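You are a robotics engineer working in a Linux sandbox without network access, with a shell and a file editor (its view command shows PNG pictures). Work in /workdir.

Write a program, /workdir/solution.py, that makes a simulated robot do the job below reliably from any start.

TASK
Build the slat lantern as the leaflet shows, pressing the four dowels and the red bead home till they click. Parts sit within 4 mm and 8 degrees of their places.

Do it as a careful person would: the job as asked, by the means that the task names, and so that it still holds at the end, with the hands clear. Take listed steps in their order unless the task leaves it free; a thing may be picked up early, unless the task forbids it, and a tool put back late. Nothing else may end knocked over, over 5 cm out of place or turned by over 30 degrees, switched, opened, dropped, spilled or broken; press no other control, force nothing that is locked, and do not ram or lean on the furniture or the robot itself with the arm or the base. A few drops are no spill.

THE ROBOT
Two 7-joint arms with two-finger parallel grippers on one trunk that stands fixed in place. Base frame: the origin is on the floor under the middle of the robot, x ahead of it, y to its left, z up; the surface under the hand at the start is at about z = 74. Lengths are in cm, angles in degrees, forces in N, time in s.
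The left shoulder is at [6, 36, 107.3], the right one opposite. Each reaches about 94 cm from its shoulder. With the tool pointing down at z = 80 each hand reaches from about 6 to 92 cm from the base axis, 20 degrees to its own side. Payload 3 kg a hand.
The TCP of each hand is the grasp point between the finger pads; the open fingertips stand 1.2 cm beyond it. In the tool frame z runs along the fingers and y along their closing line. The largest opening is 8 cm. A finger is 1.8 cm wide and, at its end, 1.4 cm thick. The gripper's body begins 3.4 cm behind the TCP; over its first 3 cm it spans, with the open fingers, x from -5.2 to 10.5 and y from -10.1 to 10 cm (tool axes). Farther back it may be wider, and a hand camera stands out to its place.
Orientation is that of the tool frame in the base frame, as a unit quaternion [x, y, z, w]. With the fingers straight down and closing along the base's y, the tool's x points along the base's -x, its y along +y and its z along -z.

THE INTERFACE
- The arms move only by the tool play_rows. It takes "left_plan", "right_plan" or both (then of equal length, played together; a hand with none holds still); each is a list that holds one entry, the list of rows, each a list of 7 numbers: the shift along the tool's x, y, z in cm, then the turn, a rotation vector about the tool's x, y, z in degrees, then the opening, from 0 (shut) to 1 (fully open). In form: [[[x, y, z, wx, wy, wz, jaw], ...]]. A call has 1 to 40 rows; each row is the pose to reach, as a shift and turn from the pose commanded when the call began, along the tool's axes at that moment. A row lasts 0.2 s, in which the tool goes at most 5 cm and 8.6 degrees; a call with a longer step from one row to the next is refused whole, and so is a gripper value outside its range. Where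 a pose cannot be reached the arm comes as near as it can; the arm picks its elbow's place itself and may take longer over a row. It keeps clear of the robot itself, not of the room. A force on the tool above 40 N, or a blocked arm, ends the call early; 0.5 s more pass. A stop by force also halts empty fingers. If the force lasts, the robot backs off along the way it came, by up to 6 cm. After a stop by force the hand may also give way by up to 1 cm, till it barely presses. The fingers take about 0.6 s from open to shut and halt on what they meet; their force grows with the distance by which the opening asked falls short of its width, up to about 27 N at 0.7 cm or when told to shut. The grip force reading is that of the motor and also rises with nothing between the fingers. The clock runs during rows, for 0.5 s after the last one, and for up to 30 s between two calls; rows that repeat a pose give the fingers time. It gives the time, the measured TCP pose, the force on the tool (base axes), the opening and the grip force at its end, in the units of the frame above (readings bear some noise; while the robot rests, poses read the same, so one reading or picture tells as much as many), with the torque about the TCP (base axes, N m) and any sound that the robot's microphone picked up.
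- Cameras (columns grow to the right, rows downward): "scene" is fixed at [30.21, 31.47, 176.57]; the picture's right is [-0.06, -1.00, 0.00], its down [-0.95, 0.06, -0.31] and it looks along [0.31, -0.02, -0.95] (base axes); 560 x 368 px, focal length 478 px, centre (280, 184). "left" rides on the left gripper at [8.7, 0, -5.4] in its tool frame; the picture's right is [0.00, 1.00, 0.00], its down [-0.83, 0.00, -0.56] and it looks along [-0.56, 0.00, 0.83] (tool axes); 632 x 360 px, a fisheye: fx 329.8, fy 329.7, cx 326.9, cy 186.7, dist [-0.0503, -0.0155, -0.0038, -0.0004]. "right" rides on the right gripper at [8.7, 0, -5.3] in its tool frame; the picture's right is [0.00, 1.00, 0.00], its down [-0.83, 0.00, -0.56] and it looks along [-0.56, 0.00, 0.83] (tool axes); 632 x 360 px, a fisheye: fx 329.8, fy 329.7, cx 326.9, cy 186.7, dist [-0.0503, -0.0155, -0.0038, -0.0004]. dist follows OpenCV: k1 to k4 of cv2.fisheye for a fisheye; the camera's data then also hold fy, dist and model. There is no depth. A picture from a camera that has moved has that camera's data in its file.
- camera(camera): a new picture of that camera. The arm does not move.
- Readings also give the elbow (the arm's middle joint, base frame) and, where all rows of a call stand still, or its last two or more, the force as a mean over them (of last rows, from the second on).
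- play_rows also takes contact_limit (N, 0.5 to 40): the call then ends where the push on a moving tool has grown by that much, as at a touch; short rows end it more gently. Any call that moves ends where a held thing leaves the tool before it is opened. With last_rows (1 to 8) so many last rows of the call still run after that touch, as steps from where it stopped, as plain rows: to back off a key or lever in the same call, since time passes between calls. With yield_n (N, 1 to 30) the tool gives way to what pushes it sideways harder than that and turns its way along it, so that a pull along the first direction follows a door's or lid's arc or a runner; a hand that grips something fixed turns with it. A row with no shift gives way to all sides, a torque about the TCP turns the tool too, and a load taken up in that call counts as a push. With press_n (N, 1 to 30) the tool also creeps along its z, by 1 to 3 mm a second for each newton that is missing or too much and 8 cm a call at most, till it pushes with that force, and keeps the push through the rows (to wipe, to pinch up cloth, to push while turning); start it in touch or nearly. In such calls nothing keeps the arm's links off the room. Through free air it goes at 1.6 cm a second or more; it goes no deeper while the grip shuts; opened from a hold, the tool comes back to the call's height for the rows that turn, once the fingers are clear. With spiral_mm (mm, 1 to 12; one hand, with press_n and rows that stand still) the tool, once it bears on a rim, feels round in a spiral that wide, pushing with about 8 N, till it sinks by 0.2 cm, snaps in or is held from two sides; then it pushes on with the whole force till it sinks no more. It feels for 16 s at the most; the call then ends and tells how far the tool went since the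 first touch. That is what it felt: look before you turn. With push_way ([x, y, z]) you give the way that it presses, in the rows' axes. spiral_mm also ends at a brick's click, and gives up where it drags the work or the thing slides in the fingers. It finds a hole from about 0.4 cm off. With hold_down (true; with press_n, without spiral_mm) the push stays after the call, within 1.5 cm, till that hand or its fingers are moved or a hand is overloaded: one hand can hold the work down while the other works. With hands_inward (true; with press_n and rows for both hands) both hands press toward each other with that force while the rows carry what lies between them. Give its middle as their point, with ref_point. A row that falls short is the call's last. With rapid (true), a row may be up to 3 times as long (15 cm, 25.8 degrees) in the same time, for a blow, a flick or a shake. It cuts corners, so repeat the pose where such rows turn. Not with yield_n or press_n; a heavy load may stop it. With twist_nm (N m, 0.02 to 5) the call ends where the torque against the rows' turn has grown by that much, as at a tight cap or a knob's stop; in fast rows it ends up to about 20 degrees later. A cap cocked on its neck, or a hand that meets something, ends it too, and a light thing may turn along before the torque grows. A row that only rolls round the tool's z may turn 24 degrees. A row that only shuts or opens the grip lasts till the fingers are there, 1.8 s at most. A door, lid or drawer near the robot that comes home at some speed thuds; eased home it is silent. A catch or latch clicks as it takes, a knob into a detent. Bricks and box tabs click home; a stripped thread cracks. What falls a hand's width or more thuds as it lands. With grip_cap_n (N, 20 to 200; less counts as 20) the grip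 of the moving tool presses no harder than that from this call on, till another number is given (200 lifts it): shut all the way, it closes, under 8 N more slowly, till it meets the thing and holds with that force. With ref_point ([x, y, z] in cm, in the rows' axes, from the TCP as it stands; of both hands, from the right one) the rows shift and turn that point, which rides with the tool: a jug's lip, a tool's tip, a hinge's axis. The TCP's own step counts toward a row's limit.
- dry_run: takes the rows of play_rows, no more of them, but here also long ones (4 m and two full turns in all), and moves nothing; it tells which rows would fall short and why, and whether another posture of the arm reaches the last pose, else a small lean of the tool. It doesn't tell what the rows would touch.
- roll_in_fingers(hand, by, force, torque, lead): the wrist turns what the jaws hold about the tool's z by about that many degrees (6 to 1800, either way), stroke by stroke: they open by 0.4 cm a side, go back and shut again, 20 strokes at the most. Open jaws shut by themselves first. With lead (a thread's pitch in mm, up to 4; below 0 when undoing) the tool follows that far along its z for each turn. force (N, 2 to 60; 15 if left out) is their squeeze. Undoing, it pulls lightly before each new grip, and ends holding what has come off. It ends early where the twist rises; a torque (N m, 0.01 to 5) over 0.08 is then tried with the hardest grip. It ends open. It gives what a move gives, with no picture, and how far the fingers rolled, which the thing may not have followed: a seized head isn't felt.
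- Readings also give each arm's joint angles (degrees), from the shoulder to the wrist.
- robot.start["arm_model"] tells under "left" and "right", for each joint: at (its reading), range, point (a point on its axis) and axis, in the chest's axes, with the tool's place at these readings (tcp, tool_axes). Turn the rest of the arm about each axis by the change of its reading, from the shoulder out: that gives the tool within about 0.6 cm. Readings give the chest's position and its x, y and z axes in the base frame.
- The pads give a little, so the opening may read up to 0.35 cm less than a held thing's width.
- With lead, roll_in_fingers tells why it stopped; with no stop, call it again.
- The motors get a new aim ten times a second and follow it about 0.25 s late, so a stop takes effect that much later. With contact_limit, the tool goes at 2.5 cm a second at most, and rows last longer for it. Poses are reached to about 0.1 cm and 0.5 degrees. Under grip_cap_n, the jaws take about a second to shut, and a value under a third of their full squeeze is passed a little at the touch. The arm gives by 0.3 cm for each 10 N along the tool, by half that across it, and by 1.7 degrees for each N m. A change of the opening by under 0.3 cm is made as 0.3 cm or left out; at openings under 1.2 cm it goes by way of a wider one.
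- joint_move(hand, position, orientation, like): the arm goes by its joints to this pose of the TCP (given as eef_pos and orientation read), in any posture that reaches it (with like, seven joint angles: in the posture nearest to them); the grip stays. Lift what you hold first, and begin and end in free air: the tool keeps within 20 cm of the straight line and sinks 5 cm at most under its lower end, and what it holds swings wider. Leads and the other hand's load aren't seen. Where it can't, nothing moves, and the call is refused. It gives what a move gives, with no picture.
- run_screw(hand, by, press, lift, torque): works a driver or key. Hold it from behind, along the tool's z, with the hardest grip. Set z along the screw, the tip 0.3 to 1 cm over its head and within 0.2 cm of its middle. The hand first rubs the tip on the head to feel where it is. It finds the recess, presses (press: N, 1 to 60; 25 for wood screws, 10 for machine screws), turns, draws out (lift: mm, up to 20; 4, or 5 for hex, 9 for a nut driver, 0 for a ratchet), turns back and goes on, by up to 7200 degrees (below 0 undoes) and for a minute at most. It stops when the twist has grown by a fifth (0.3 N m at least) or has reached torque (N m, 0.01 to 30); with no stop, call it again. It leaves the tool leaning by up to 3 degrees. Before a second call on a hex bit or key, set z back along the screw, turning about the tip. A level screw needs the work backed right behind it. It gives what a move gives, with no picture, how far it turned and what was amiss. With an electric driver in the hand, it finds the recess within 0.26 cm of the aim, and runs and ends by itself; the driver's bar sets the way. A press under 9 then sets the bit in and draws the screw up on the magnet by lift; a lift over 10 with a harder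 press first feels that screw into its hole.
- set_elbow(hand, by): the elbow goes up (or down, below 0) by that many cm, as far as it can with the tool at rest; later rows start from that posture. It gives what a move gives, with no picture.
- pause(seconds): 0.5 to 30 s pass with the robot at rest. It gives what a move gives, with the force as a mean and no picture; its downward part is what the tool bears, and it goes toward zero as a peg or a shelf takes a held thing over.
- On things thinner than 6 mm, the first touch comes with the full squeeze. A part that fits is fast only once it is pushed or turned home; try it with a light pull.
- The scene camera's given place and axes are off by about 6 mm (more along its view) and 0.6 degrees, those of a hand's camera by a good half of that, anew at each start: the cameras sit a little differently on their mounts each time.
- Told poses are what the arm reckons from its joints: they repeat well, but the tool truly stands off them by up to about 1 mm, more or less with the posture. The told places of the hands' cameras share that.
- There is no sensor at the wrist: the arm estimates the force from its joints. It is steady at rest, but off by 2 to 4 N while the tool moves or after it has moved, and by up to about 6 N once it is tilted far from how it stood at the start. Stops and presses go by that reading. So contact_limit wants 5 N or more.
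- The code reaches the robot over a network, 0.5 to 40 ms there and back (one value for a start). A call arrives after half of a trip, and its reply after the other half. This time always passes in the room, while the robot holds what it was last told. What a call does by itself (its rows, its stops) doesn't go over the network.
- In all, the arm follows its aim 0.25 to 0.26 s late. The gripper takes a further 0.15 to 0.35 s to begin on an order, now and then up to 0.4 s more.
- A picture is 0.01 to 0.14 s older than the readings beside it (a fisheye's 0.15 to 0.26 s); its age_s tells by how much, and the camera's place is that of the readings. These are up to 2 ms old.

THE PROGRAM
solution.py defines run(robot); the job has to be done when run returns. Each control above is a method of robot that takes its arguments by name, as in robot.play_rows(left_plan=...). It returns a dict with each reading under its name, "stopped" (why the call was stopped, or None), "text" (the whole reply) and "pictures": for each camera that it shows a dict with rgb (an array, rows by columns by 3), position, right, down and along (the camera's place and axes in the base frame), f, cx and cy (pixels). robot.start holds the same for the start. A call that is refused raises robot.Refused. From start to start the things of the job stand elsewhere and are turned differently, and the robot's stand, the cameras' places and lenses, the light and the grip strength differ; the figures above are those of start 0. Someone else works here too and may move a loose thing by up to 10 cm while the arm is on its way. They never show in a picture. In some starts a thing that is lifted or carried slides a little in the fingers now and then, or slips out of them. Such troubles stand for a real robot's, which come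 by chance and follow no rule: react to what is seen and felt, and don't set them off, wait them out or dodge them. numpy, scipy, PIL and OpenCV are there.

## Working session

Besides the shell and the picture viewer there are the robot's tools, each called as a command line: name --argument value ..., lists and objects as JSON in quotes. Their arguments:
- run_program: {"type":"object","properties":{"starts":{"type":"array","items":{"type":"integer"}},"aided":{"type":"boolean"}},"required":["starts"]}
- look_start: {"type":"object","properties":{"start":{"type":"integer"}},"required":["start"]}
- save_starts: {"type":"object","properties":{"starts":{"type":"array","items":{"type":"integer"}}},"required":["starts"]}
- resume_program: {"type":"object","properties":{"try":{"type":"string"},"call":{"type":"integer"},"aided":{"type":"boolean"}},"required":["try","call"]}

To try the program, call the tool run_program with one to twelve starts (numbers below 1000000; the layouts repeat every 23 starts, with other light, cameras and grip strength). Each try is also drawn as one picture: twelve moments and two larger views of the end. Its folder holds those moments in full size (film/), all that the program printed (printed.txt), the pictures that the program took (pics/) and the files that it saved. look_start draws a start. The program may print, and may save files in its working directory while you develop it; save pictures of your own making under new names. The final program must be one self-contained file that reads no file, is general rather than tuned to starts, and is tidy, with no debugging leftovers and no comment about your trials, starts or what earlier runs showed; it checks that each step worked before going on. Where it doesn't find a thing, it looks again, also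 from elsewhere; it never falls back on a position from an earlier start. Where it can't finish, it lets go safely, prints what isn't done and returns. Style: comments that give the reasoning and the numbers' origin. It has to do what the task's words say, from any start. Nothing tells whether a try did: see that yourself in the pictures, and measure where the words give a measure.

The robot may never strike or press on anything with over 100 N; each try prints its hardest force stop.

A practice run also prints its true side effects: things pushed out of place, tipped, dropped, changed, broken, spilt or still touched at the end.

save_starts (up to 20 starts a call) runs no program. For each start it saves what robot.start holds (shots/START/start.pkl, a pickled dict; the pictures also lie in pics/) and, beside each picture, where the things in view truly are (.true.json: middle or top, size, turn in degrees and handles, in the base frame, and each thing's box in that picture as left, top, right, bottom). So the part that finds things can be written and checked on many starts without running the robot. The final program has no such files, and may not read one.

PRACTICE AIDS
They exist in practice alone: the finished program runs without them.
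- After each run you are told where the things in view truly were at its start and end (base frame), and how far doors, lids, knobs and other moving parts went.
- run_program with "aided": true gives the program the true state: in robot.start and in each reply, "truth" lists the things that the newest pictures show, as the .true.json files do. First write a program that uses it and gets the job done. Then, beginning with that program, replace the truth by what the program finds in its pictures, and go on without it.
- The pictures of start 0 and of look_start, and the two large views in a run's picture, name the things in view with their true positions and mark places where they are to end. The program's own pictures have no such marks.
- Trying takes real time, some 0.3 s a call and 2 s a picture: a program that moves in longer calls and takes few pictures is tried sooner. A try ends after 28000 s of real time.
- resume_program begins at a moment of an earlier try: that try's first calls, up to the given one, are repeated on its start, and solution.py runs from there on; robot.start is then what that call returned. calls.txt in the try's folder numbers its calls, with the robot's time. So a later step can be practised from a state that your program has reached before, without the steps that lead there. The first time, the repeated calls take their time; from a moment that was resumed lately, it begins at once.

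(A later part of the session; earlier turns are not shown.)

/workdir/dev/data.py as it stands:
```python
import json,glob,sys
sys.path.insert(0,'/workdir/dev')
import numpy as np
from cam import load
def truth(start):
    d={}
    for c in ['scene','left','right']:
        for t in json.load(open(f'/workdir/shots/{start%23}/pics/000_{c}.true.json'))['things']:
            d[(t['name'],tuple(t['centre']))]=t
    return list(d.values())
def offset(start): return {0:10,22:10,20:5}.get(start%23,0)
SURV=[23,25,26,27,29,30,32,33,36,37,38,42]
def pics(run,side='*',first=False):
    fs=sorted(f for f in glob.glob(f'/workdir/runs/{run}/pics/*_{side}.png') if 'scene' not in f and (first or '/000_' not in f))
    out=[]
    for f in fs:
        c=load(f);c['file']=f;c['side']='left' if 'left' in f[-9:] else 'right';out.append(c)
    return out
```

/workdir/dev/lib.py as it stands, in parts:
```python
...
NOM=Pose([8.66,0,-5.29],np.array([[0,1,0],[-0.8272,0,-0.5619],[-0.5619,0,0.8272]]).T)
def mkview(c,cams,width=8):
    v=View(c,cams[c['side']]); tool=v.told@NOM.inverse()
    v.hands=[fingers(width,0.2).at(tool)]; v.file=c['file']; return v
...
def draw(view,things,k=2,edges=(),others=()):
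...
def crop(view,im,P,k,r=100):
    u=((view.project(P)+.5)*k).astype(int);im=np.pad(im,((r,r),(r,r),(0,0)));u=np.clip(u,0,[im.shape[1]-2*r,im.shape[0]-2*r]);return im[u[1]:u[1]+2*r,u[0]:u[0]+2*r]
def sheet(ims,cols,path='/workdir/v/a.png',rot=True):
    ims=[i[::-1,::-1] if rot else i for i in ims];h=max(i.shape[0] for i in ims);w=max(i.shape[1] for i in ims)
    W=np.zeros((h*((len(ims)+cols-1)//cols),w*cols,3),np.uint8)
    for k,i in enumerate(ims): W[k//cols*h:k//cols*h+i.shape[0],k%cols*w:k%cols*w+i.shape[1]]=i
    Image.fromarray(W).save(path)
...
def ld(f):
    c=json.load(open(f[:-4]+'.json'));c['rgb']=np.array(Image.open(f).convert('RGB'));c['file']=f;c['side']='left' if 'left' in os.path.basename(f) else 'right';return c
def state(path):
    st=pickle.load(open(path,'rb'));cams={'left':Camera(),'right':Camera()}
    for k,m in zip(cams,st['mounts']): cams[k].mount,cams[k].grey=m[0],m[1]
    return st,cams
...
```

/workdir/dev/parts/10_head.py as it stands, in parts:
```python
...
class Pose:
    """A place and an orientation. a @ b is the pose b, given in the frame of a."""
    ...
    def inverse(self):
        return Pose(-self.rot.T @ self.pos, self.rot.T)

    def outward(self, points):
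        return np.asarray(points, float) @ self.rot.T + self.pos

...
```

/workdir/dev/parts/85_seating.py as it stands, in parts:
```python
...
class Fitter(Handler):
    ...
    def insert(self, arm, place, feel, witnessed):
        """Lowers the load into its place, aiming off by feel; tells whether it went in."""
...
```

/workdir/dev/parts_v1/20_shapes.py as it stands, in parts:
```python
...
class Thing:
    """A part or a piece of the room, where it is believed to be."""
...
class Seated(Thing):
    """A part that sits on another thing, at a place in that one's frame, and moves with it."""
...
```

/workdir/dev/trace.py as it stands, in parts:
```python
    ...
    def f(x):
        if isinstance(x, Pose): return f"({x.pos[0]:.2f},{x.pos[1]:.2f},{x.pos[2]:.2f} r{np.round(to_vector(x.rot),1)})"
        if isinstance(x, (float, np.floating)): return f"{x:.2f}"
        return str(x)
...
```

run_program --starts '[9,5,2,14,15,16]'

```text
start 9: the program ran to its end; ended at 1033 s after 543 calls; force stops 0; side effects: ln finial is still touched; picture: runs/020_start9/film.png
truly, at the start (base frame, cm): lantern base middle [74.8, 14.6, 75.5], turned -89.0 degrees; battery tea light middle [73.4, -2.5, 75.7], turned 155.0 degrees; cut bottle shade middle [55.1, 21.6, 77.3], turned -91.0 degrees; red slat middle [60.4, 38.3, 74.7], turned 155.0 degrees; red slat middle [74.7, 47.9, 74.7], turned 1.0 degrees; orange slat middle [62.7, 28.3, 74.7], turned -5.0 degrees; orange slat middle [74.8, 32.7, 74.7], turned 3.0 degrees; yellow slat middle [60.0, 44.2, 74.7], turned 0.0 degrees; yellow slat middle [76.0, 37.5, 74.7], turned 0.0 degrees; green slat middle [60.7, 5.5, 74.7], turned 8.0 degrees; green slat middle [89.3, 42.7, 74.7], turned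 168.0 degrees; blue slat middle [61.7, 32.6, 74.7], turned 2.0 degrees; blue slat middle [72.5, 24.0, 74.7], turned -3.0 degrees; lantern roof middle [63.8, -14.9, 75.8], turned -93.0 degrees; dowel middle [79.5, -0.5, 79.5], turned 180.0 degrees; dowel middle [79.5, -4.5, 79.5], turned 180.0 degrees
truly, at the end (base frame, cm): lantern base middle [74.2, 14.7, 75.5], turned -88.0 degrees; cut bottle shade middle [74.4, 14.7, 79.7], turned -88.0 degrees; red slat middle [78.5, 14.9, 77.1], turned 92.0 degrees; red slat middle [70.0, 14.5, 77.1], turned -88.0 degrees; orange slat middle [74.4, 10.5, 78.6], turned 2.0 degrees; orange slat middle [74.1, 19.0, 78.6], turned 2.0 degrees; yellow slat middle [70.0, 14.5, 80.1], turned -88.0 degrees; yellow slat middle [78.5, 14.9, 80.1], turned -87.0 degrees; green slat middle [74.4, 10.4, 81.6], turned 2.0 degrees; green slat middle [74.1, 19.0, 81.6], turned -178.0 degrees; blue slat middle [78.6, 14.8, 83.1], turned -87.0 degrees; blue slat middle [69.9, 14.6, 83.1], turned 93.0 degrees; lantern roof middle [74.3, 14.6, 85.7], turned -88.0 degrees; dowel middle [78.7, 10.6, 80.1], turned -167.0 degrees; dowel middle [78.4, 19.1, 80.2], turned -166.0 degrees; dowel middle [70.1, 10.2, 80.1], turned -173.0 degrees
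the blue slat isn't where it was
the bead isn't seen as it should sit in the fingers
the bead doesn't go in
there is no room to put the bead down
open: ['bead']

start 5: the program ran to its end; ended at 1051 s after 529 calls; force stops 0; side effects: ln finial on the floor; picture: runs/020_start5/film.png
truly, at the start (base frame, cm): lantern base middle [71.9, 15.3, 75.5], turned -93.0 degrees; battery tea light middle [72.5, -8.5, 75.7], turned 139.0 degrees; cut bottle shade middle [70.9, 0.8, 77.3], turned -78.0 degrees; red slat middle [61.5, 42.5, 74.7], turned 0.0 degrees; red slat middle [78.9, 48.3, 74.7], turned 0.0 degrees; orange slat middle [60.2, 5.1, 74.7], turned 84.0 degrees; orange slat middle [75.4, 34.0, 74.7], turned 1.0 degrees; yellow slat middle [61.7, 46.4, 74.7], turned 178.0 degrees; yellow slat middle [76.0, 37.5, 74.7], turned 0.0 degrees; green slat middle [61.2, 36.8, 74.7], turned 0.0 degrees; green slat middle [74.8, 42.7, 74.7], turned -1.0 degrees; blue slat middle [60.9, 32.6, 74.7], turned 1.0 degrees; blue slat middle [66.7, 27.3, 74.7], turned 9.0 degrees; lantern roof middle [60.8, -14.2, 75.8], turned -163.0 degrees; dowel middle [79.5, -0.5, 79.5], turned -180.0 degrees; dowel middle [79.5, -4.5, 79.5], turned -180.0 degrees
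truly, at the end (base frame, cm): lantern base middle [71.6, 15.5, 75.5], turned -94.0 degrees; cut bottle shade middle [71.8, 15.5, 79.7], turned -68.0 degrees; red slat middle [76.0, 15.2, 77.1], turned -94.0 degrees; red slat middle [67.3, 15.8, 77.1], turned -94.0 degrees; orange slat middle [71.3, 11.2, 78.6], turned 176.0 degrees; orange slat middle [71.9, 19.8, 78.6], turned -4.0 degrees; yellow slat middle [67.3, 15.8, 80.1], turned 86.0 degrees; yellow slat middle [75.9, 15.2, 80.1], turned -94.0 degrees; green slat middle [71.3, 11.1, 81.6], turned -3.0 degrees; green slat middle [71.9, 19.8, 81.6], turned -3.0 degrees; blue slat middle [75.8, 15.2, 83.1], turned -93.0 degrees; blue slat middle [67.2, 15.8, 83.1], turned 87.0 degrees; lantern roof middle [71.6, 15.5, 85.7], turned -93.0 degrees; dowel middle [75.6, 10.9, 80.2], turned -173.0 degrees; dowel middle [76.2, 19.5, 80.1], turned -166.0 degrees; dowel middle [67.0, 11.5, 80.1], turned -167.0 degrees
there is no free way for the left hand
the bead can't be lined up
the bead can't be lined up
the left hand was stopped on its way (stopped in row 18 (left hand): the held thing left the tool; the commanded pose is now the measured one)
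open: ['bead']

start 2: the program ran to its end; ended at 571 s after 316 calls; force stops 0; side effects: none; picture: runs/020_start2/film.png
truly, at the start (base frame, cm): lantern base middle [74.4, 18.0, 75.5], turned -87.0 degrees; battery tea light middle [78.3, 6.6, 75.7], turned 106.0 degrees; cut bottle shade middle [65.7, 2.0, 77.3], turned -141.0 degrees; red slat middle [53.6, 44.1, 74.7], turned -88.0 degrees; red slat middle [69.6, 43.1, 74.7], turned -9.0 degrees; orange slat middle [62.1, 28.9, 74.7], turned 3.0 degrees; orange slat middle [76.0, 32.5, 74.7], turned 0.0 degrees; yellow slat middle [63.8, 48.1, 74.7], turned -5.0 degrees; yellow slat middle [71.7, 36.8, 74.7], turned 9.0 degrees; green slat middle [60.7, 13.9, 74.7], turned 77.0 degrees; green slat middle [83.9, 42.7, 74.7], turned 173.0 degrees; blue slat middle [61.5, 32.5, 74.7], turned 0.0 degrees; blue slat middle [75.9, 28.9, 74.7], turned -3.0 degrees; lantern roof middle [63.6, -12.9, 75.8], turned 4.0 degrees; dowel middle [79.5, -0.5, 79.5], turned -180.0 degrees; dowel middle [79.5, -4.5, 79.5], turned -180.0 degrees
truly, at the end (base frame, cm): lantern base middle [73.9, 18.1, 75.5], turned -87.0 degrees; battery tea light middle [74.0, 18.1, 78.1], turned 116.0 degrees; cut bottle shade middle [74.1, 18.1, 79.7], turned -124.0 degrees; red slat middle [53.6, 44.1, 74.7], turned -88.0 degrees; red slat middle [69.6, 43.1, 74.7], turned -9.0 degrees; orange slat middle [59.2, 28.0, 74.7], turned 3.0 degrees; orange slat middle [59.6, 23.4, 74.7], turned 0.0 degrees; yellow slat middle [63.8, 48.1, 74.7], turned -5.0 degrees; yellow slat middle [71.7, 36.8, 74.7], turned 9.0 degrees; green slat middle [60.7, 13.9, 74.7], turned 77.0 degrees; green slat middle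 [83.9, 42.7, 74.7], turned 173.0 degrees; blue slat middle [61.5, 32.5, 74.7], turned 0.0 degrees; blue slat middle [54.9, 12.8, 74.7], turned -90.0 degrees; lantern roof middle [63.6, -12.9, 75.8], turned 4.0 degrees; dowel middle [78.4, 14.0, 80.1], turned -177.0 degrees; dowel middle [78.0, 22.6, 80.1], turned -164.0 degrees
the dowel doesn't go in
the dowel isn't seen in its place
no dowel is to be found
no dowel is to be found
open: ['dowel', 'red slat', 'orange slat', 'yellow slat', 'green slat', 'blue slat', 'roof', 'bead']

start 14: the program ran to its end; ended at 672 s after 357 calls; force stops 0; side effects: ln slat1 is still touched; picture: runs/020_start14/film.png
truly, at the start (base frame, cm): lantern base middle [73.1, 14.3, 75.5], turned -89.0 degrees; battery tea light middle [60.8, 18.0, 75.7], turned -23.0 degrees; cut bottle shade middle [72.6, 1.1, 77.3], turned -127.0 degrees; red slat middle [60.5, 43.0, 74.7], turned 3.0 degrees; red slat middle [73.9, 44.8, 74.7], turned -130.0 degrees; orange slat middle [59.6, 28.5, 74.7], turned 4.0 degrees; orange slat middle [75.1, 32.6, 74.7], turned 12.0 degrees; yellow slat middle [62.5, 47.7, 74.7], turned -10.0 degrees; yellow slat middle [76.0, 37.5, 74.7], turned 0.0 degrees; green slat middle [59.9, 36.4, 74.7], turned 4.0 degrees; green slat middle [83.6, 45.7, 74.7], turned -78.0 degrees; blue slat middle [61.5, 32.5, 74.7], turned 0.0 degrees; blue slat middle [75.7, 25.2, 74.7], turned -3.0 degrees; lantern roof middle [63.7, -13.5, 75.8], turned 89.0 degrees; dowel middle [79.5, -0.5, 79.5], turned -180.0 degrees; dowel middle [79.5, -4.5, 79.5], turned -180.0 degrees
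truly, at the end (base frame, cm): lantern base middle [72.5, 14.6, 75.5], turned -89.0 degrees; battery tea light middle [72.5, 14.6, 78.1], turned -18.0 degrees; cut bottle shade middle [72.5, 14.6, 79.7], turned -114.0 degrees; red slat middle [76.8, 14.7, 77.2], turned -89.0 degrees; red slat middle [52.2, 33.9, 102.5], turned 180.0 degrees; orange slat middle [59.6, 28.5, 74.7], turned 4.0 degrees; orange slat middle [75.1, 32.6, 74.7], turned 12.0 degrees; yellow slat middle [62.5, 47.7, 74.7], turned -10.0 degrees; yellow slat middle [75.9, 36.7, 74.7], turned 3.0 degrees; green slat middle [59.9, 36.4, 74.7], turned 4.0 degrees; green slat middle [83.6, 45.7, 74.7], turned -78.0 degrees; blue slat middle [61.5, 32.5, 74.7], turned 0.0 degrees; blue slat middle [68.1, 20.2, 77.1], turned -3.0 degrees; lantern roof middle [63.7, -13.5, 75.8], turned 89.0 degrees; dowel middle [76.9, 10.4, 80.1], turned -168.0 degrees; dowel middle [76.7, 19.0, 80.1], turned -167.0 degrees
the fingers met something on their way to the blue slat
the left hand was stopped on its way (stopped in row 9 (left hand): the held thing left the tool; the commanded pose is now the measured one)
the red slat doesn't go in
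the red slat doesn't go in
open: ['red slat', 'orange slat', 'yellow slat', 'green slat', 'blue slat', 'roof', 'bead']

start 15: the program ran to its end; ended at 942 s after 460 calls; force stops 1, the hardest at 40 N; side effects: ln finial is still touched; picture: runs/020_start15/film.png
truly, at the start (base frame, cm): lantern base middle [74.9, 13.7, 75.5], turned -88.0 degrees; battery tea light middle [79.3, 25.8, 75.7], turned -95.0 degrees; cut bottle shade middle [62.3, 6.3, 77.3], turned 64.0 degrees; red slat middle [64.4, 43.6, 74.7], turned 6.0 degrees; red slat middle [77.4, 48.1, 74.7], turned 5.0 degrees; orange slat middle [64.0, 27.1, 74.7], turned 4.0 degrees; orange slat middle [76.0, 32.5, 74.7], turned 0.0 degrees; yellow slat middle [63.4, 48.0, 74.7], turned 4.0 degrees; yellow slat middle [75.6, 38.6, 74.7], turned -10.0 degrees; green slat middle [59.0, 37.1, 74.7], turned 0.0 degrees; green slat middle [80.7, 42.9, 74.7], turned -180.0 degrees; blue slat middle [60.6, 32.6, 74.7], turned -9.0 degrees; blue slat middle [60.8, 20.7, 74.7], turned 11.0 degrees; lantern roof middle [67.3, -8.6, 75.8], turned -16.0 degrees; dowel middle [79.5, -0.5, 79.5], turned -180.0 degrees; dowel middle [79.5, -4.5, 79.5], turned -180.0 degrees
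truly, at the end (base frame, cm): lantern base middle [74.7, 13.8, 75.5], turned -88.0 degrees; cut bottle shade middle [74.9, 13.9, 79.7], turned 79.0 degrees; red slat middle [78.9, 14.0, 77.1], turned -88.0 degrees; red slat middle [70.4, 13.8, 77.1], turned -87.0 degrees; orange slat middle [74.6, 18.1, 78.6], turned 1.0 degrees; orange slat middle [74.8, 9.6, 78.6], turned 2.0 degrees; yellow slat middle [70.3, 13.7, 80.1], turned -88.0 degrees; yellow slat middle [79.0, 14.0, 80.1], turned -88.0 degrees; green slat middle [74.5, 18.2, 81.6], turned 1.0 degrees; green slat middle [74.8, 9.5, 81.6], turned -178.0 degrees; blue slat middle [79.0, 14.0, 83.1], turned -88.0 degrees; blue slat middle [70.3, 13.7, 83.1], turned -88.0 degrees; lantern roof middle [74.6, 13.9, 85.7], turned 2.0 degrees; dowel middle [79.1, 9.7, 80.1], turned -167.0 degrees; dowel middle [78.8, 18.3, 80.1], turned -163.0 degrees; dowel middle [70.5, 9.4, 80.1], turned -171.0 degrees
the base isn't where it was
something is in the way of the bead
there is no room to put the bead down
there is no room to put the bead down
open: ['bead']

start 16: the program ran to its end; ended at 973 s after 478 calls; force stops 0; side effects: ln finial is still touched; picture: runs/020_start16/film.png
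truly, at the start (base frame, cm): lantern base middle [73.8, 16.8, 75.5], turned -80.0 degrees; battery tea light middle [62.4, 3.0, 75.7], turned 158.0 degrees; cut bottle shade middle [71.5, 3.5, 77.3], turned 146.0 degrees; red slat middle [62.0, 42.5, 74.7], turned -4.0 degrees; red slat middle [74.5, 47.1, 74.7], turned -2.0 degrees; orange slat middle [60.4, 21.6, 74.7], turned 79.0 degrees; orange slat middle [75.8, 32.7, 74.7], turned 3.0 degrees; yellow slat middle [60.4, 47.3, 74.7], turned -11.0 degrees; yellow slat middle [75.0, 37.9, 74.7], turned 3.0 degrees; green slat middle [59.7, 37.0, 74.7], turned -9.0 degrees; green slat middle [86.5, 42.1, 74.7], turned 178.0 degrees; blue slat middle [62.6, 31.5, 74.7], turned -2.0 degrees; blue slat middle [75.6, 28.2, 74.7], turned -2.0 degrees; lantern roof middle [63.5, -8.3, 75.8], turned 174.0 degrees; dowel middle [79.5, -0.5, 79.5], turned -180.0 degrees; dowel middle [79.5, -4.5, 79.5], turned -180.0 degrees
truly, at the end (base frame, cm): lantern base middle [73.4, 17.0, 75.5], turned -80.0 degrees; cut bottle shade middle [73.5, 16.9, 79.7], turned 152.0 degrees; red slat middle [77.6, 17.6, 77.1], turned -80.0 degrees; red slat middle [69.1, 16.3, 77.1], turned -81.0 degrees; orange slat middle [74.1, 12.7, 78.6], turned -170.0 degrees; orange slat middle [72.7, 21.2, 78.6], turned 9.0 degrees; yellow slat middle [69.1, 16.2, 80.1], turned -81.0 degrees; yellow slat middle [77.6, 17.7, 80.1], turned -80.0 degrees; green slat middle [74.0, 12.7, 81.6], turned 10.0 degrees; green slat middle [72.6, 21.2, 81.6], turned -171.0 degrees; blue slat middle [77.5, 17.7, 83.1], turned -81.0 degrees; blue slat middle [69.1, 16.3, 83.1], turned -81.0 degrees; lantern roof middle [73.3, 17.0, 85.7], turned -171.0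 degrees; dowel middle [78.3, 13.5, 80.1], turned -175.0 degrees; dowel middle [76.9, 21.9, 80.1], turned -159.0 degrees; dowel middle [69.8, 12.0, 80.1], turned -166.0 degrees
the left hand was stopped on its way (stopped in row 7 (left hand): the arm was blocked; the commanded pose is now the measured one)
the bead can't be lined up
there is no room to put the bead down
there is no room to put the bead down
open: ['bead']
```

```bash
cd /workdir && cat dev/tr.sh; for s in 9 5; do echo "--- $s"; sed -n '/===== bead/,$p' runs/020_start$s/trace.txt | cut -c1-210 | head -42; done
```

```text
#!/bin/bash
# tr.sh RUN [grep pattern]
sed 's/; the commanded pose now.*got//; s/the force on the tool changed by as much as was asked/touch/; s/stopped in row \([0-9]*\) (\(left\|right\) hand):/stop@\1/' /workdir/runs/$1*/trace.txt | grep -E "${2:-.}" | cut -c1-${3:-260}
--- 9
[407] ===== bead : build bead left [64.67 -2.21 74.  ] 0 0 3.60 (0.00,0.00,12.50 r[  -0.   -0. -105.])
[410] travel left 2 None [64.65 -2.24 82.19] [31.3 44.7  2.1 89.9 -1.8 45.5  1.1] [ 29.9   21.19 124.  ]
[411] refit bead 0.73 [ 0.07 -0.08  0.  ] 0.00
[412] down None [ 0.   -0.01  0.  ] [ 2.8 -0.3 -1.4] [31.7 52.3  1.7 87.1 -2.5 40.6  1.6]
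[413] gripped bead 1.98 [ 2.9  0.  -1.3] (0.01,0.00,1.65 r[  -0.  -179.9   -0.2])
[414] lifted None 1.98 [ 3.3 -0.5 -4.7]
[415] travel left 13 None [74.21 14.57 90.06] [19.9 39.9 -3.1 85.5  2.3 54.6  3.4] [ 31.21  27.39 126.29]
[417] travel right 2 None [68.85 -8.85 90.97] [ 11.2  31.3  11.5 102.2   8.9  39.8 -63.1] [ 28.5  -29.79 130.08]
[418] refit base 0.56 [-0.04 -0.04  0.  ] -0.23
[419] register 0.70 [-0.15  0.21 -0.78  0.66  0.26  0.11]
[419] sits roof 0.84 [ 0.03 -0.01 -0.03] (-0.01,-0.02,9.95 r[-0.1 -0.2  0. ]) top [-0.02 -0.02 13.55]
[419] load bead 0.42 (-0.80,-0.14,0.26 r[-0.3  2.8  0. ])
[419] aim [ 0.74 -0.09 -0.28] [-0.35 -2.93 -0.08] [19.9 39.9 -3.1 85.5  2.3 54.6  3.4]
[420] travel left 2 None [74.99 14.44 89.75] [20.3 40.1 -3.4 86.4  1.7 50.7  3.9] [ 31.2   27.19 126.19]
[421] refit base 0.53 [-0.01  0.02  0.  ] 0.02
[422] register 0.71 [-0.14  0.2  -0.69  0.61  0.26  0.13]
[422] sits roof 0.73 [ 0.01 -0.01 -0.  ] (-0.02,-0.03,9.95 r[-0.1 -0.3  0. ]) top [-0.04 -0.03 13.55]
[422] load bead 0.31 (0.08,0.01,-0.04 r[-0. -1. -0.])
[422] aim [-0.1   0.05  0.06] [ 0.01  1.01 -0.05] [20.3 40.1 -3.4 86.4  1.7 50.7  3.9]
[424] lower stopped in row 6 (left hand): the force on the tool changed by as much as was asked; the commanded pose now lies on the row's line, as far along as the tool got [-0.02  0.05  1.43] [ 2.2 -0.6 -1.5] 
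[426] refit base 0.55 [0.01 0.02 0.  ] 0.02
[427] register 0.71 [-0.17  0.13 -0.69  0.46  0.32  0.18]
[427] sits roof 0.75 [ 0.   -0.01  0.01] (-0.03,-0.04,9.96 r[-0.  -0.4 -0. ]) top [-0.06 -0.03 13.56]
[427] load bead 0.41 (0.13,-0.00,-0.05 r[ 0.  -2.7 -0. ])
[427] aim [-0.15  0.15  0.14] [ 0.65  3.39 -0.03] [20.1 40.3 -3.2 86.   1.8 51.   3.8]
[428] travel left 2 None [74.78 14.57 89.94] [19.7 41.5 -3.1 82.7  2.  56.5  3.5] [ 31.7   27.31 125.5 ]
[429] refit base 0.52 [-0.01 -0.03  0.  ] 0.02
[430] register 0.72 [-0.16  0.09 -0.66  0.41  0.29  0.16]
[430] sits roof 0.70 [ 0.01 -0.   -0.  ] (-0.03,-0.04,9.96 r[-0.  -0.4 -0. ]) top [-0.06 -0.04 13.56]
[430] load bead 0.53 (-0.15,-0.01,0.10 r[-0.1  1.8  0. ])
[430] aim [ 0.16 -0.11 -0.19] [-0.21 -1.68  0.08] [19.7 41.5 -3.1 82.7  2.  56.5  3.5]
[432] lower stopped in row 5 (left hand): the force on the tool changed by as much as was asked; the commanded pose now lies on the row's line, as far along as the tool got [ 0.03 -0.01  1.48] [ 2.8 -2.5 -0.7] 
[434] refit base 0.52 [0.02 0.02 0.  ] 0.02
[435] register 0.72 [-0.24  0.09 -0.69  0.4   0.42  0.17]
[435] sits roof 0.69 [ 0.01 -0.   -0.01] (-0.04,-0.05,9.95 r[ 0.  -0.4 -0. ]) top [-0.06 -0.05 13.55]
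[435] load bead 0.45 (0.13,0.02,-0.17 r[0.  3.3 0. ])
[435] aim [ 0.01 -0.06  0.06] [-0.96 -5.11 -0.01] [19.7 41.6 -3.  82.7  1.9 56.7  3.6]
[436] travel left 2 None [74.76 14.51 90.  ] [20.3 38.8 -3.4 88.6  1.3 48.3  4.2] [ 30.8   27.31 126.79]
[437] refit base 0.61 [-0.05 -0.01  0.  ] 0.11
[438] register 0.71 [-0.27  0.09 -0.7   0.42  0.52  0.11]
[438] sits roof 0.80 [ 0.01 -0.01 -0.  ] (-0.04,-0.06,9.95 r[-0.1 -0.4 -0.2]) top [-0.07 -0.05 13.55]
[438] load bead 0.39 (-0.16,-0.01,0.11 r[-0.1  1.9  0. ])
--- 5
[413] ===== bead : build bead left [61.01 18.11 74.  ] 12 0 3.60 (0.00,0.00,12.50 r[  -0.   -0. -105.])
[416] travel left 2 None [59.71 18.55 82.17] [  9.9  25.    6.7 131.6 -10.5  11.8   7.6] [ 26.3  31.5 132.5]
[417] refit bead 0.69 [ 0.12 -0.    0.  ] 0.00
[418] down None [ 0.01 -0.04  0.08] [ 1.2  0.9 -0.8] [ 12.7  35.8   3.6 125.8 -11.9   6.6   9. ]
[419] gripped bead 1.98 [ 1.2  1.  -0.8] (0.32,0.00,1.86 r[   0.  -168.     0.3])
[420] lifted None 1.98 [ 1.4  1.1 -1.7]
[421] travel left 13 None [71.31 15.63 90.24] [  9.3  30.2   8.5 106.   -6.9  32.2   3.5] [ 28.5   31.1  130.49]
[423] travel right 2 None [63.86 -7.16 91.01] [ 18.9  24.6   6.6 113.   13.3  33.6 -57.6] [ 25.19 -28.41 132.61]
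[424] refit base 0.72 [-0.01  0.07  0.  ] 0.02
[425] register 0.71 [-0.31  0.52 -0.17  0.91  0.7  -0.35]
[425] sits roof 0.82 [-0.   -0.01  0.  ] (-0.01,0.01,9.91 r[-0.1 -0.1  0.2]) top [-0.02  0.02 13.51]
[425] load bead 0.59 (-0.69,0.12,0.21 r[ 0.  -4.6 -0. ])
[425] aim [ 0.78 -0.31 -0.3 ] [ 1.44  4.41 -0.3 ] [  9.3  30.2   8.5 106.   -6.9  32.2   3.5]
[426] travel left 2 None [72.08 15.31 89.95] [  9.7  33.    8.5 100.3  -6.9  39.3   3. ] [ 29.49  30.7  129.4 ]
[427] refit base 0.72 [ 0.03 -0.02  0.  ] -0.07
[428] register 0.74 [-0.24  0.49 -0.16  0.86  0.52 -0.33]
[428] sits roof 0.86 [-0.   -0.01  0.  ] (-0.01,0.01,9.91 r[-0.2 -0.2  0.2]) top [-0.03  0.02 13.51]
[428] load bead 0.58 (-0.25,0.00,0.20 r[-0.  -3.4  0. ])
[428] aim [ 0.36 -0.13 -0.27] [0.93 3.66 0.03] [  9.7  33.    8.5 100.3  -6.9  39.3   3. ]
[429] travel left 2 None [72.43 15.19 89.69] [10.  35.4  8.6 95.3 -6.5 46.   2.6] [ 30.4   30.49 128.29]
[430] refit base 0.61 [ 0.03 -0.    0.  ] -0.04
[431] register 0.73 [-0.26  0.48 -0.15  0.83  0.5  -0.31]
[431] sits roof 0.81 [-0.01 -0.01  0.02] (-0.02,0.02,9.94 r[-0.1 -0.3  0.3]) top [-0.04  0.03 13.54]
[431] load bead 0.60 (0.05,0.00,0.00 r[ 0.1  1.7 -0. ])
[431] aim [-0.06  0.    0.05] [-0.68 -1.86  0.09] [10.  35.4  8.6 95.3 -6.5 46.   2.6]
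[433] lower stopped in row 5 (left hand): the force on the tool changed by as much as was asked; the commanded pose now lies on the row's line, as far along as the tool got [ 0.02 -0.05  1.53] [ 1.3  2.  -0.4] 
[435] refit base 0.59 [-0.03  0.01  0.  ] -0.08
[436] register 0.72 [-0.19  0.45 -0.18  0.77  0.48 -0.23]
[436] sits roof 0.79 [-0.01  0.01 -0.03] (-0.02,0.03,9.91 r[-0.1 -0.2  0.3]) top [-0.03  0.04 13.51]
[436] load bead 0.60 (0.15,-0.02,-0.10 r[-0.1 -2.2 -0. ])
[436] aim [-0.1   0.04  0.04] [ 0.13  0.29 -0.1 ] [10.  35.3  8.5 95.6 -6.5 45.8  2.5]
[438] lower stopped in row 4 (left hand): the force on the tool changed by as much as was asked; the commanded pose now lies on the row's line, as far along as the tool got [0.07 0.   1.47] [1.5 1.3 1.1] 1.98
[440] refit base 0.63 [-0.   -0.04  0.  ] -0.02
[441] register 0.72 [-0.21  0.46 -0.16  0.81  0.49 -0.24]
[441] sits roof 0.86 [ 0.   -0.    0.01] (-0.02,0.03,9.91 r[-0.1 -0.3  0.4]) top [-0.03  0.04 13.51]
[441] load bead 0.60 (-0.12,-0.05,0.06 r[-0.1  2.8  0. ])
[441] aim [-0.02  0.01  0.05] [-0.7  -2.53 -0.01] [10.  35.2  8.5 95.7 -6.4 45.8  2.5]
[442] travel left 2 None [72.23 15.21 89.77] [ 9.8 33.9  8.6 98.6 -6.5 41.4  2.7] [ 29.8   30.68 129.  ]
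[443] refit base 0.65 [0.01 0.03 0.  ] 0.02
[444] register 0.73 [-0.23  0.46 -0.17  0.79  0.53 -0.27]
[444] sits roof 0.86 [ 0.01 -0.   -0.01] (-0.02,0.03,9.91 r[-0.1 -0.3  0.4]) top [-0.03  0.03 13.51]
[444] load bead 0.58 (0.04,0.04,-0.04 r[-0.   1.3 -0. ])
```

```bash
cd /workdir && cat dev/mont.py | head -20; ls runs/020_start9 | grep -i bead | head -20; python3 - <<'EOF'
import cv2,numpy as np
a=[cv2.imread(f'/workdir/runs/{p}') for p in ('020_start9/s0422_aim_bead.jpg','020_start5/s0431_aim_bead.jpg')]
cv2.imwrite('/workdir/v/a.png',np.vstack(a))
EOF
```

```text
import sys
from PIL import Image
# usage: mont.py out cols scale rot files...
out,cols,sc,rot=sys.argv[1],int(sys.argv[2]),float(sys.argv[3]),int(sys.argv[4])
ims=[Image.open(f).convert('RGB') for f in sys.argv[5:]]
ims=[i.rotate(rot,expand=True) if rot else i for i in ims]
ims=[i.resize((int(i.width*sc),int(i.height*sc)),Image.LANCZOS) for i in ims]
w=max(i.width for i in ims);h=max(i.height for i in ims)
W=Image.new('RGB',(w*cols,h*((len(ims)+cols-1)//cols)))
for k,i in enumerate(ims): W.paste(i,((k%cols)*w,(k//cols)*h))
W.save(out)
s0411_over_bead.jpg
s0419_aim_bead.jpg
s0422_aim_bead.jpg
s0427_aim_bead.jpg
s0430_aim_bead.jpg
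s0435_aim_bead.jpg
s0438_aim_bead.jpg
s0443_aim_bead.jpg
s0469_put_bead.jpg
s0477_over_bead.jpg
s0485_aim_bead.jpg
s0488_aim_bead.jpg
s0493_aim_bead.jpg
s0498_aim_bead.jpg
s0503_aim_bead.jpg
s0506_aim_bead.jpg
s0511_aim_bead.jpg
s0516_aim_bead.jpg
s0519_aim_bead.jpg
```

View /workdir/v/a.png

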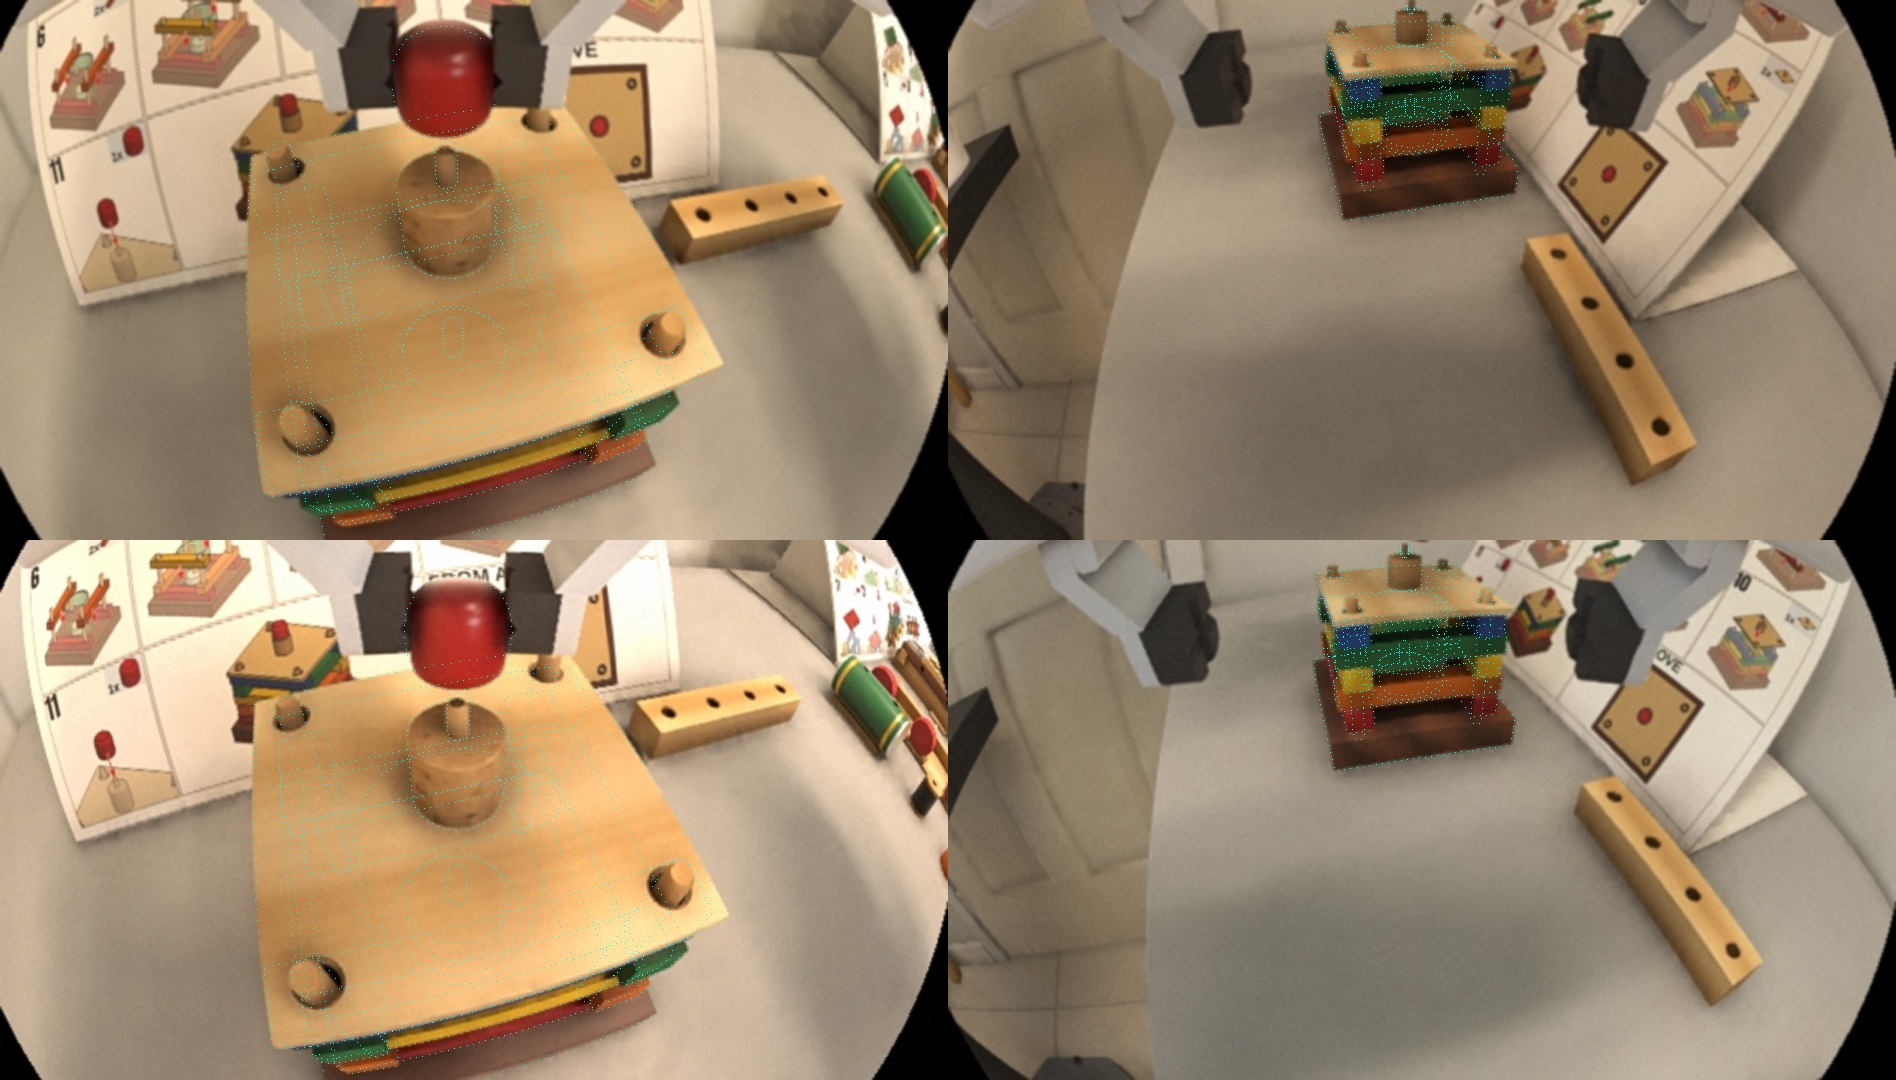

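```bash
cd /workdir && cat dev/lib.py; ls runs/020_start9/pics | sed -n '1,3p;$p'; ls runs/020_start9/pics | grep -E "^4(1|2)" | head; sed -n 408,414p runs/020_start9/calls.txt | cut -c1-150
```

```text
import glob,sys
sys.path.insert(0,'/workdir/dev')
for _f in sorted(glob.glob('/workdir/dev/parts/*.py')): exec(compile(open(_f).read(),_f,'exec'))
from data import truth,offset,SURV,pics
from PIL import Image
np.set_printoptions(precision=3,suppress=True,linewidth=200)
NOM=Pose([8.66,0,-5.29],np.array([[0,1,0],[-0.8272,0,-0.5619],[-0.5619,0,0.8272]]).T)
def mkview(c,cams,width=8):
    v=View(c,cams[c['side']]); tool=v.told@NOM.inverse()
    v.hands=[fingers(width,0.2).at(tool)]; v.file=c['file']; return v
def truethings(s):
    out=[]
    for t in truth(s):
        n=t['name'].replace('lantern ','').replace('battery ','').replace('cut bottle ','')
        out.append(Thing(n,standing(t['centre'][0],t['centre'][1],t['yaw'],t['foot_top_z'][0])))
    return out
def draw(view,things,k=2,edges=(),others=()):
    im=cv2.resize(view.rgb.astype(np.uint8),None,fx=k,fy=k,interpolation=cv2.INTER_CUBIC)
    for t in things:
        for s in t.solids:
            p,n=outline(s,t.pose,view,3);P=t.pose.outward(p);P=P[view.shows(P,[o for o in others if o is not t])]
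            for u in view.project(P): cv2.circle(im,tuple(((u+.5)*k-.5).round().astype(int)),0 if k<2 else 1,(0,255,255),-1)
    for e in edges:
        if e.view is view:
            for u in e.pixels: cv2.circle(im,tuple(((u+.5)*k-.5).round().astype(int)),1,(255,0,255),-1)
    return im
def crop(view,im,P,k,r=100):
    u=((view.project(P)+.5)*k).astype(int);im=np.pad(im,((r,r),(r,r),(0,0)));u=np.clip(u,0,[im.shape[1]-2*r,im.shape[0]-2*r]);return im[u[1]:u[1]+2*r,u[0]:u[0]+2*r]
def sheet(ims,cols,path='/workdir/v/a.png',rot=True):
    ims=[i[::-1,::-1] if rot else i for i in ims];h=max(i.shape[0] for i in ims);w=max(i.shape[1] for i in ims)
    W=np.zeros((h*((len(ims)+cols-1)//cols),w*cols,3),np.uint8)
    for k,i in enumerate(ims): W[k//cols*h:k//cols*h+i.shape[0],k%cols*w:k%cols*w+i.shape[1]]=i
    Image.fromarray(W).save(path)
import pickle
def calibrated(s):
    m,T=pickle.load(open(f'/workdir/dev/cal/cal{s}.pkl','rb'))
    cams={'left':Camera(),'right':Camera()}
    for k in cams: cams[k].mount=m[k]
    return cams,[mkview(c,cams) for c in pics(f'007_start{s}')],[Thing(n,Pose(p,r)) for n,p,r in T]
def rect(v,pose,hx,hy,res):
    X,Y=np.meshgrid(np.arange(-hx,hx,1/res),np.arange(-hy,hy,1/res))
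    return sample(v.rgb,v.project(pose.outward(np.stack([X,Y,0*X],-1)))).astype(np.uint8).copy()
def side(v,p,hx,z0,z1,res,grid=1,yaw=None):
    """vertical plane through p facing the camera, with a cm grid"""
    d=np.array(p,float)-v.pose.pos;a=heading(d)-90 if yaw is None else yaw;u=turn('z',a)[:,0]
    X,Z=np.meshgrid(np.arange(-hx,hx,1/res),np.arange(z1,z0,-1/res))
    im=sample(v.rgb,v.project(np.array(p,float)+X[...,None]*u+Z[...,None]*UP)).astype(np.uint8).copy()
    for x in np.arange(-int(hx),hx,grid): im[::4,int(round((x+hx)*res))%im.shape[1]]=(0,255,255)
    for z in np.arange(0,z1,grid): im[int(round((z1-z)*res))%im.shape[0],::4]=(0,255,255)
    return im
def vray(v,uv):
    d=(np.array(uv,float)-v.centre)/v.focal;td=norm(d);th=td
    for _ in range(20): th=td/np.polyval([*v.lens[::-1],1],th*th)
    return v.pose.rot@np.r_[np.sin(th)*d/td,np.cos(th)]
def vtri(obs):
    A=np.zeros((3,3));b=np.zeros(3)
    for v,uv in obs:
        d=vray(v,uv);M=np.eye(3)-np.outer(d,d);A+=M;b+=M@v.pose.pos
    return np.linalg.solve(A,b)
def vonz(v,uv,z):
    d=vray(v,uv);return v.pose.pos+d*(z-v.pose.pos[2])/d[2]
import json,os
def ld(f):
    c=json.load(open(f[:-4]+'.json'));c['rgb']=np.array(Image.open(f).convert('RGB'));c['file']=f;c['side']='left' if 'left' in os.path.basename(f) else 'right';return c
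def state(path):
    st=pickle.load(open(path,'rb'));cams={'left':Camera(),'right':Camera()}
    for k,m in zip(cams,st['mounts']): cams[k].mount,cams[k].grey=m[0],m[1]
    return st,cams
def runpics(run,side='*'): return sorted(glob.glob(f'/workdir/runs/{run}/pics/*_{side}.png'))
000_left.json
000_left.png
000_right.json
591_right.png
414_left.json
414_left.png
417_left.json
417_left.png
420_left.json
420_left.png
424_left.json
424_left.png
408 812.1 s play_rows
409 814.0 s play_rows
410 819.4 s play_rows
411 819.4 s camera
412 823.4 s play_rows
413 824.7 s play_rows
414 825.6 s play_rows
```

```bash
cd /workdir && grep -c camera runs/020_start9/calls.txt; ls runs/020_start9/pics/*.png | wc -l; ls runs/020_start9/pics/*.png | head -8; grep camera runs/020_start9/calls.txt | head -5; cat runs/020_start9/pics/414_left.json; ls runs/020_start9/state*
```

```text
157
160
runs/020_start9/pics/000_left.png
runs/020_start9/pics/000_right.png
runs/020_start9/pics/000_scene.png
runs/020_start9/pics/003_left.png
runs/020_start9/pics/006_left.png
runs/020_start9/pics/008_left.png
runs/020_start9/pics/011_left.png
runs/020_start9/pics/013_left.png
3 4.1 s camera
5 7.6 s camera
7 10.8 s camera
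9 14.8 s camera
11 18.3 s camera
{"position": [78.18, 23.36, 92.75], "right": [0.9997, 0.0254, 0.0077], "down": [0.0167, -0.8296, 0.558], "along": [0.0206, -0.5577, -0.8298], "f": 329.8, "cx": 326.9, "cy": 186.7, "fy": 329.7, "dist": [-0.0503, -0.0155, -0.0038, -0.0004], "model": "fisheye", "age_s": 0.227}runs/020_start9/state0025.pkl
runs/020_start9/state0042.pkl
runs/020_start9/state0059.pkl
runs/020_start9/state0072.pkl
runs/020_start9/state0100.pkl
runs/020_start9/state0129.pkl
runs/020_start9/state0159.pkl
runs/020_start9/state0188.pkl
runs/020_start9/state0204.pkl
runs/020_start9/state0214.pkl
runs/020_start9/state0229.pkl
runs/020_start9/state0244.pkl
runs/020_start9/state0259.pkl
runs/020_start9/state0274.pkl
runs/020_start9/state0290.pkl
runs/020_start9/state0305.pkl
runs/020_start9/state0321.pkl
runs/020_start9/state0335.pkl
runs/020_start9/state0361.pkl
runs/020_start9/state0377.pkl
runs/020_start9/state0392.pkl
runs/020_start9/state0407.pkl
runs/020_start9/state0474.pkl
```

```bash
cd /workdir && cat >> dev/lib.py <<'EOF'
def callpics(run):
    """call number -> picture file"""
    cs=[int(l.split()[0]) for l in open(f'/workdir/runs/{run}/calls.txt') if ' camera' in l]
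    fs=sorted([f for f in glob.glob(f'/workdir/runs/{run}/pics/*.png') if not os.path.basename(f).startswith('000')],key=lambda f:int(os.path.basename(f).split('_')[0]))
    return dict(zip(cs[len(cs)-len(fs):],fs))
def laststate(run,call):
    fs=[f for f in sorted(glob.glob(f'/workdir/runs/{run}/state*.pkl')) if int(f[-8:-4])<=call]
    return state(fs[-1])
def callview(run,call,width=8):
    st,cams=laststate(run,call);return mkview(ld(callpics(run)[call]),cams,width)
def statethings(st):
    L=[Thing(n,Pose(p,r)) for n,p,r in st['loose']]
    return L,[Seated(n,[t for t in L if t.name==h][0],Pose(p,r)) for n,h,p,r in st['seated']]
EOF
cat > /tmp/b.py <<'EOF'
import sys; sys.path.insert(0,'/workdir/dev')
from lib import *
ims=[]
for run,calls in (('020_start9',(411,418,421,429,469,477)),('020_start5',(417,424,427,430,435,440))):
    for c in calls:
        v=callview(run,c); tl=v.told@NOM.inverse()
        P=tl.outward([0,0,6.5 if c in(411,417,477) else 1.0])
        ims.append(crop(v,draw(v,[],4),P,4,160))
sheet(ims,6)
EOF
python3 /tmp/b.py
```

```text
(no output)
```

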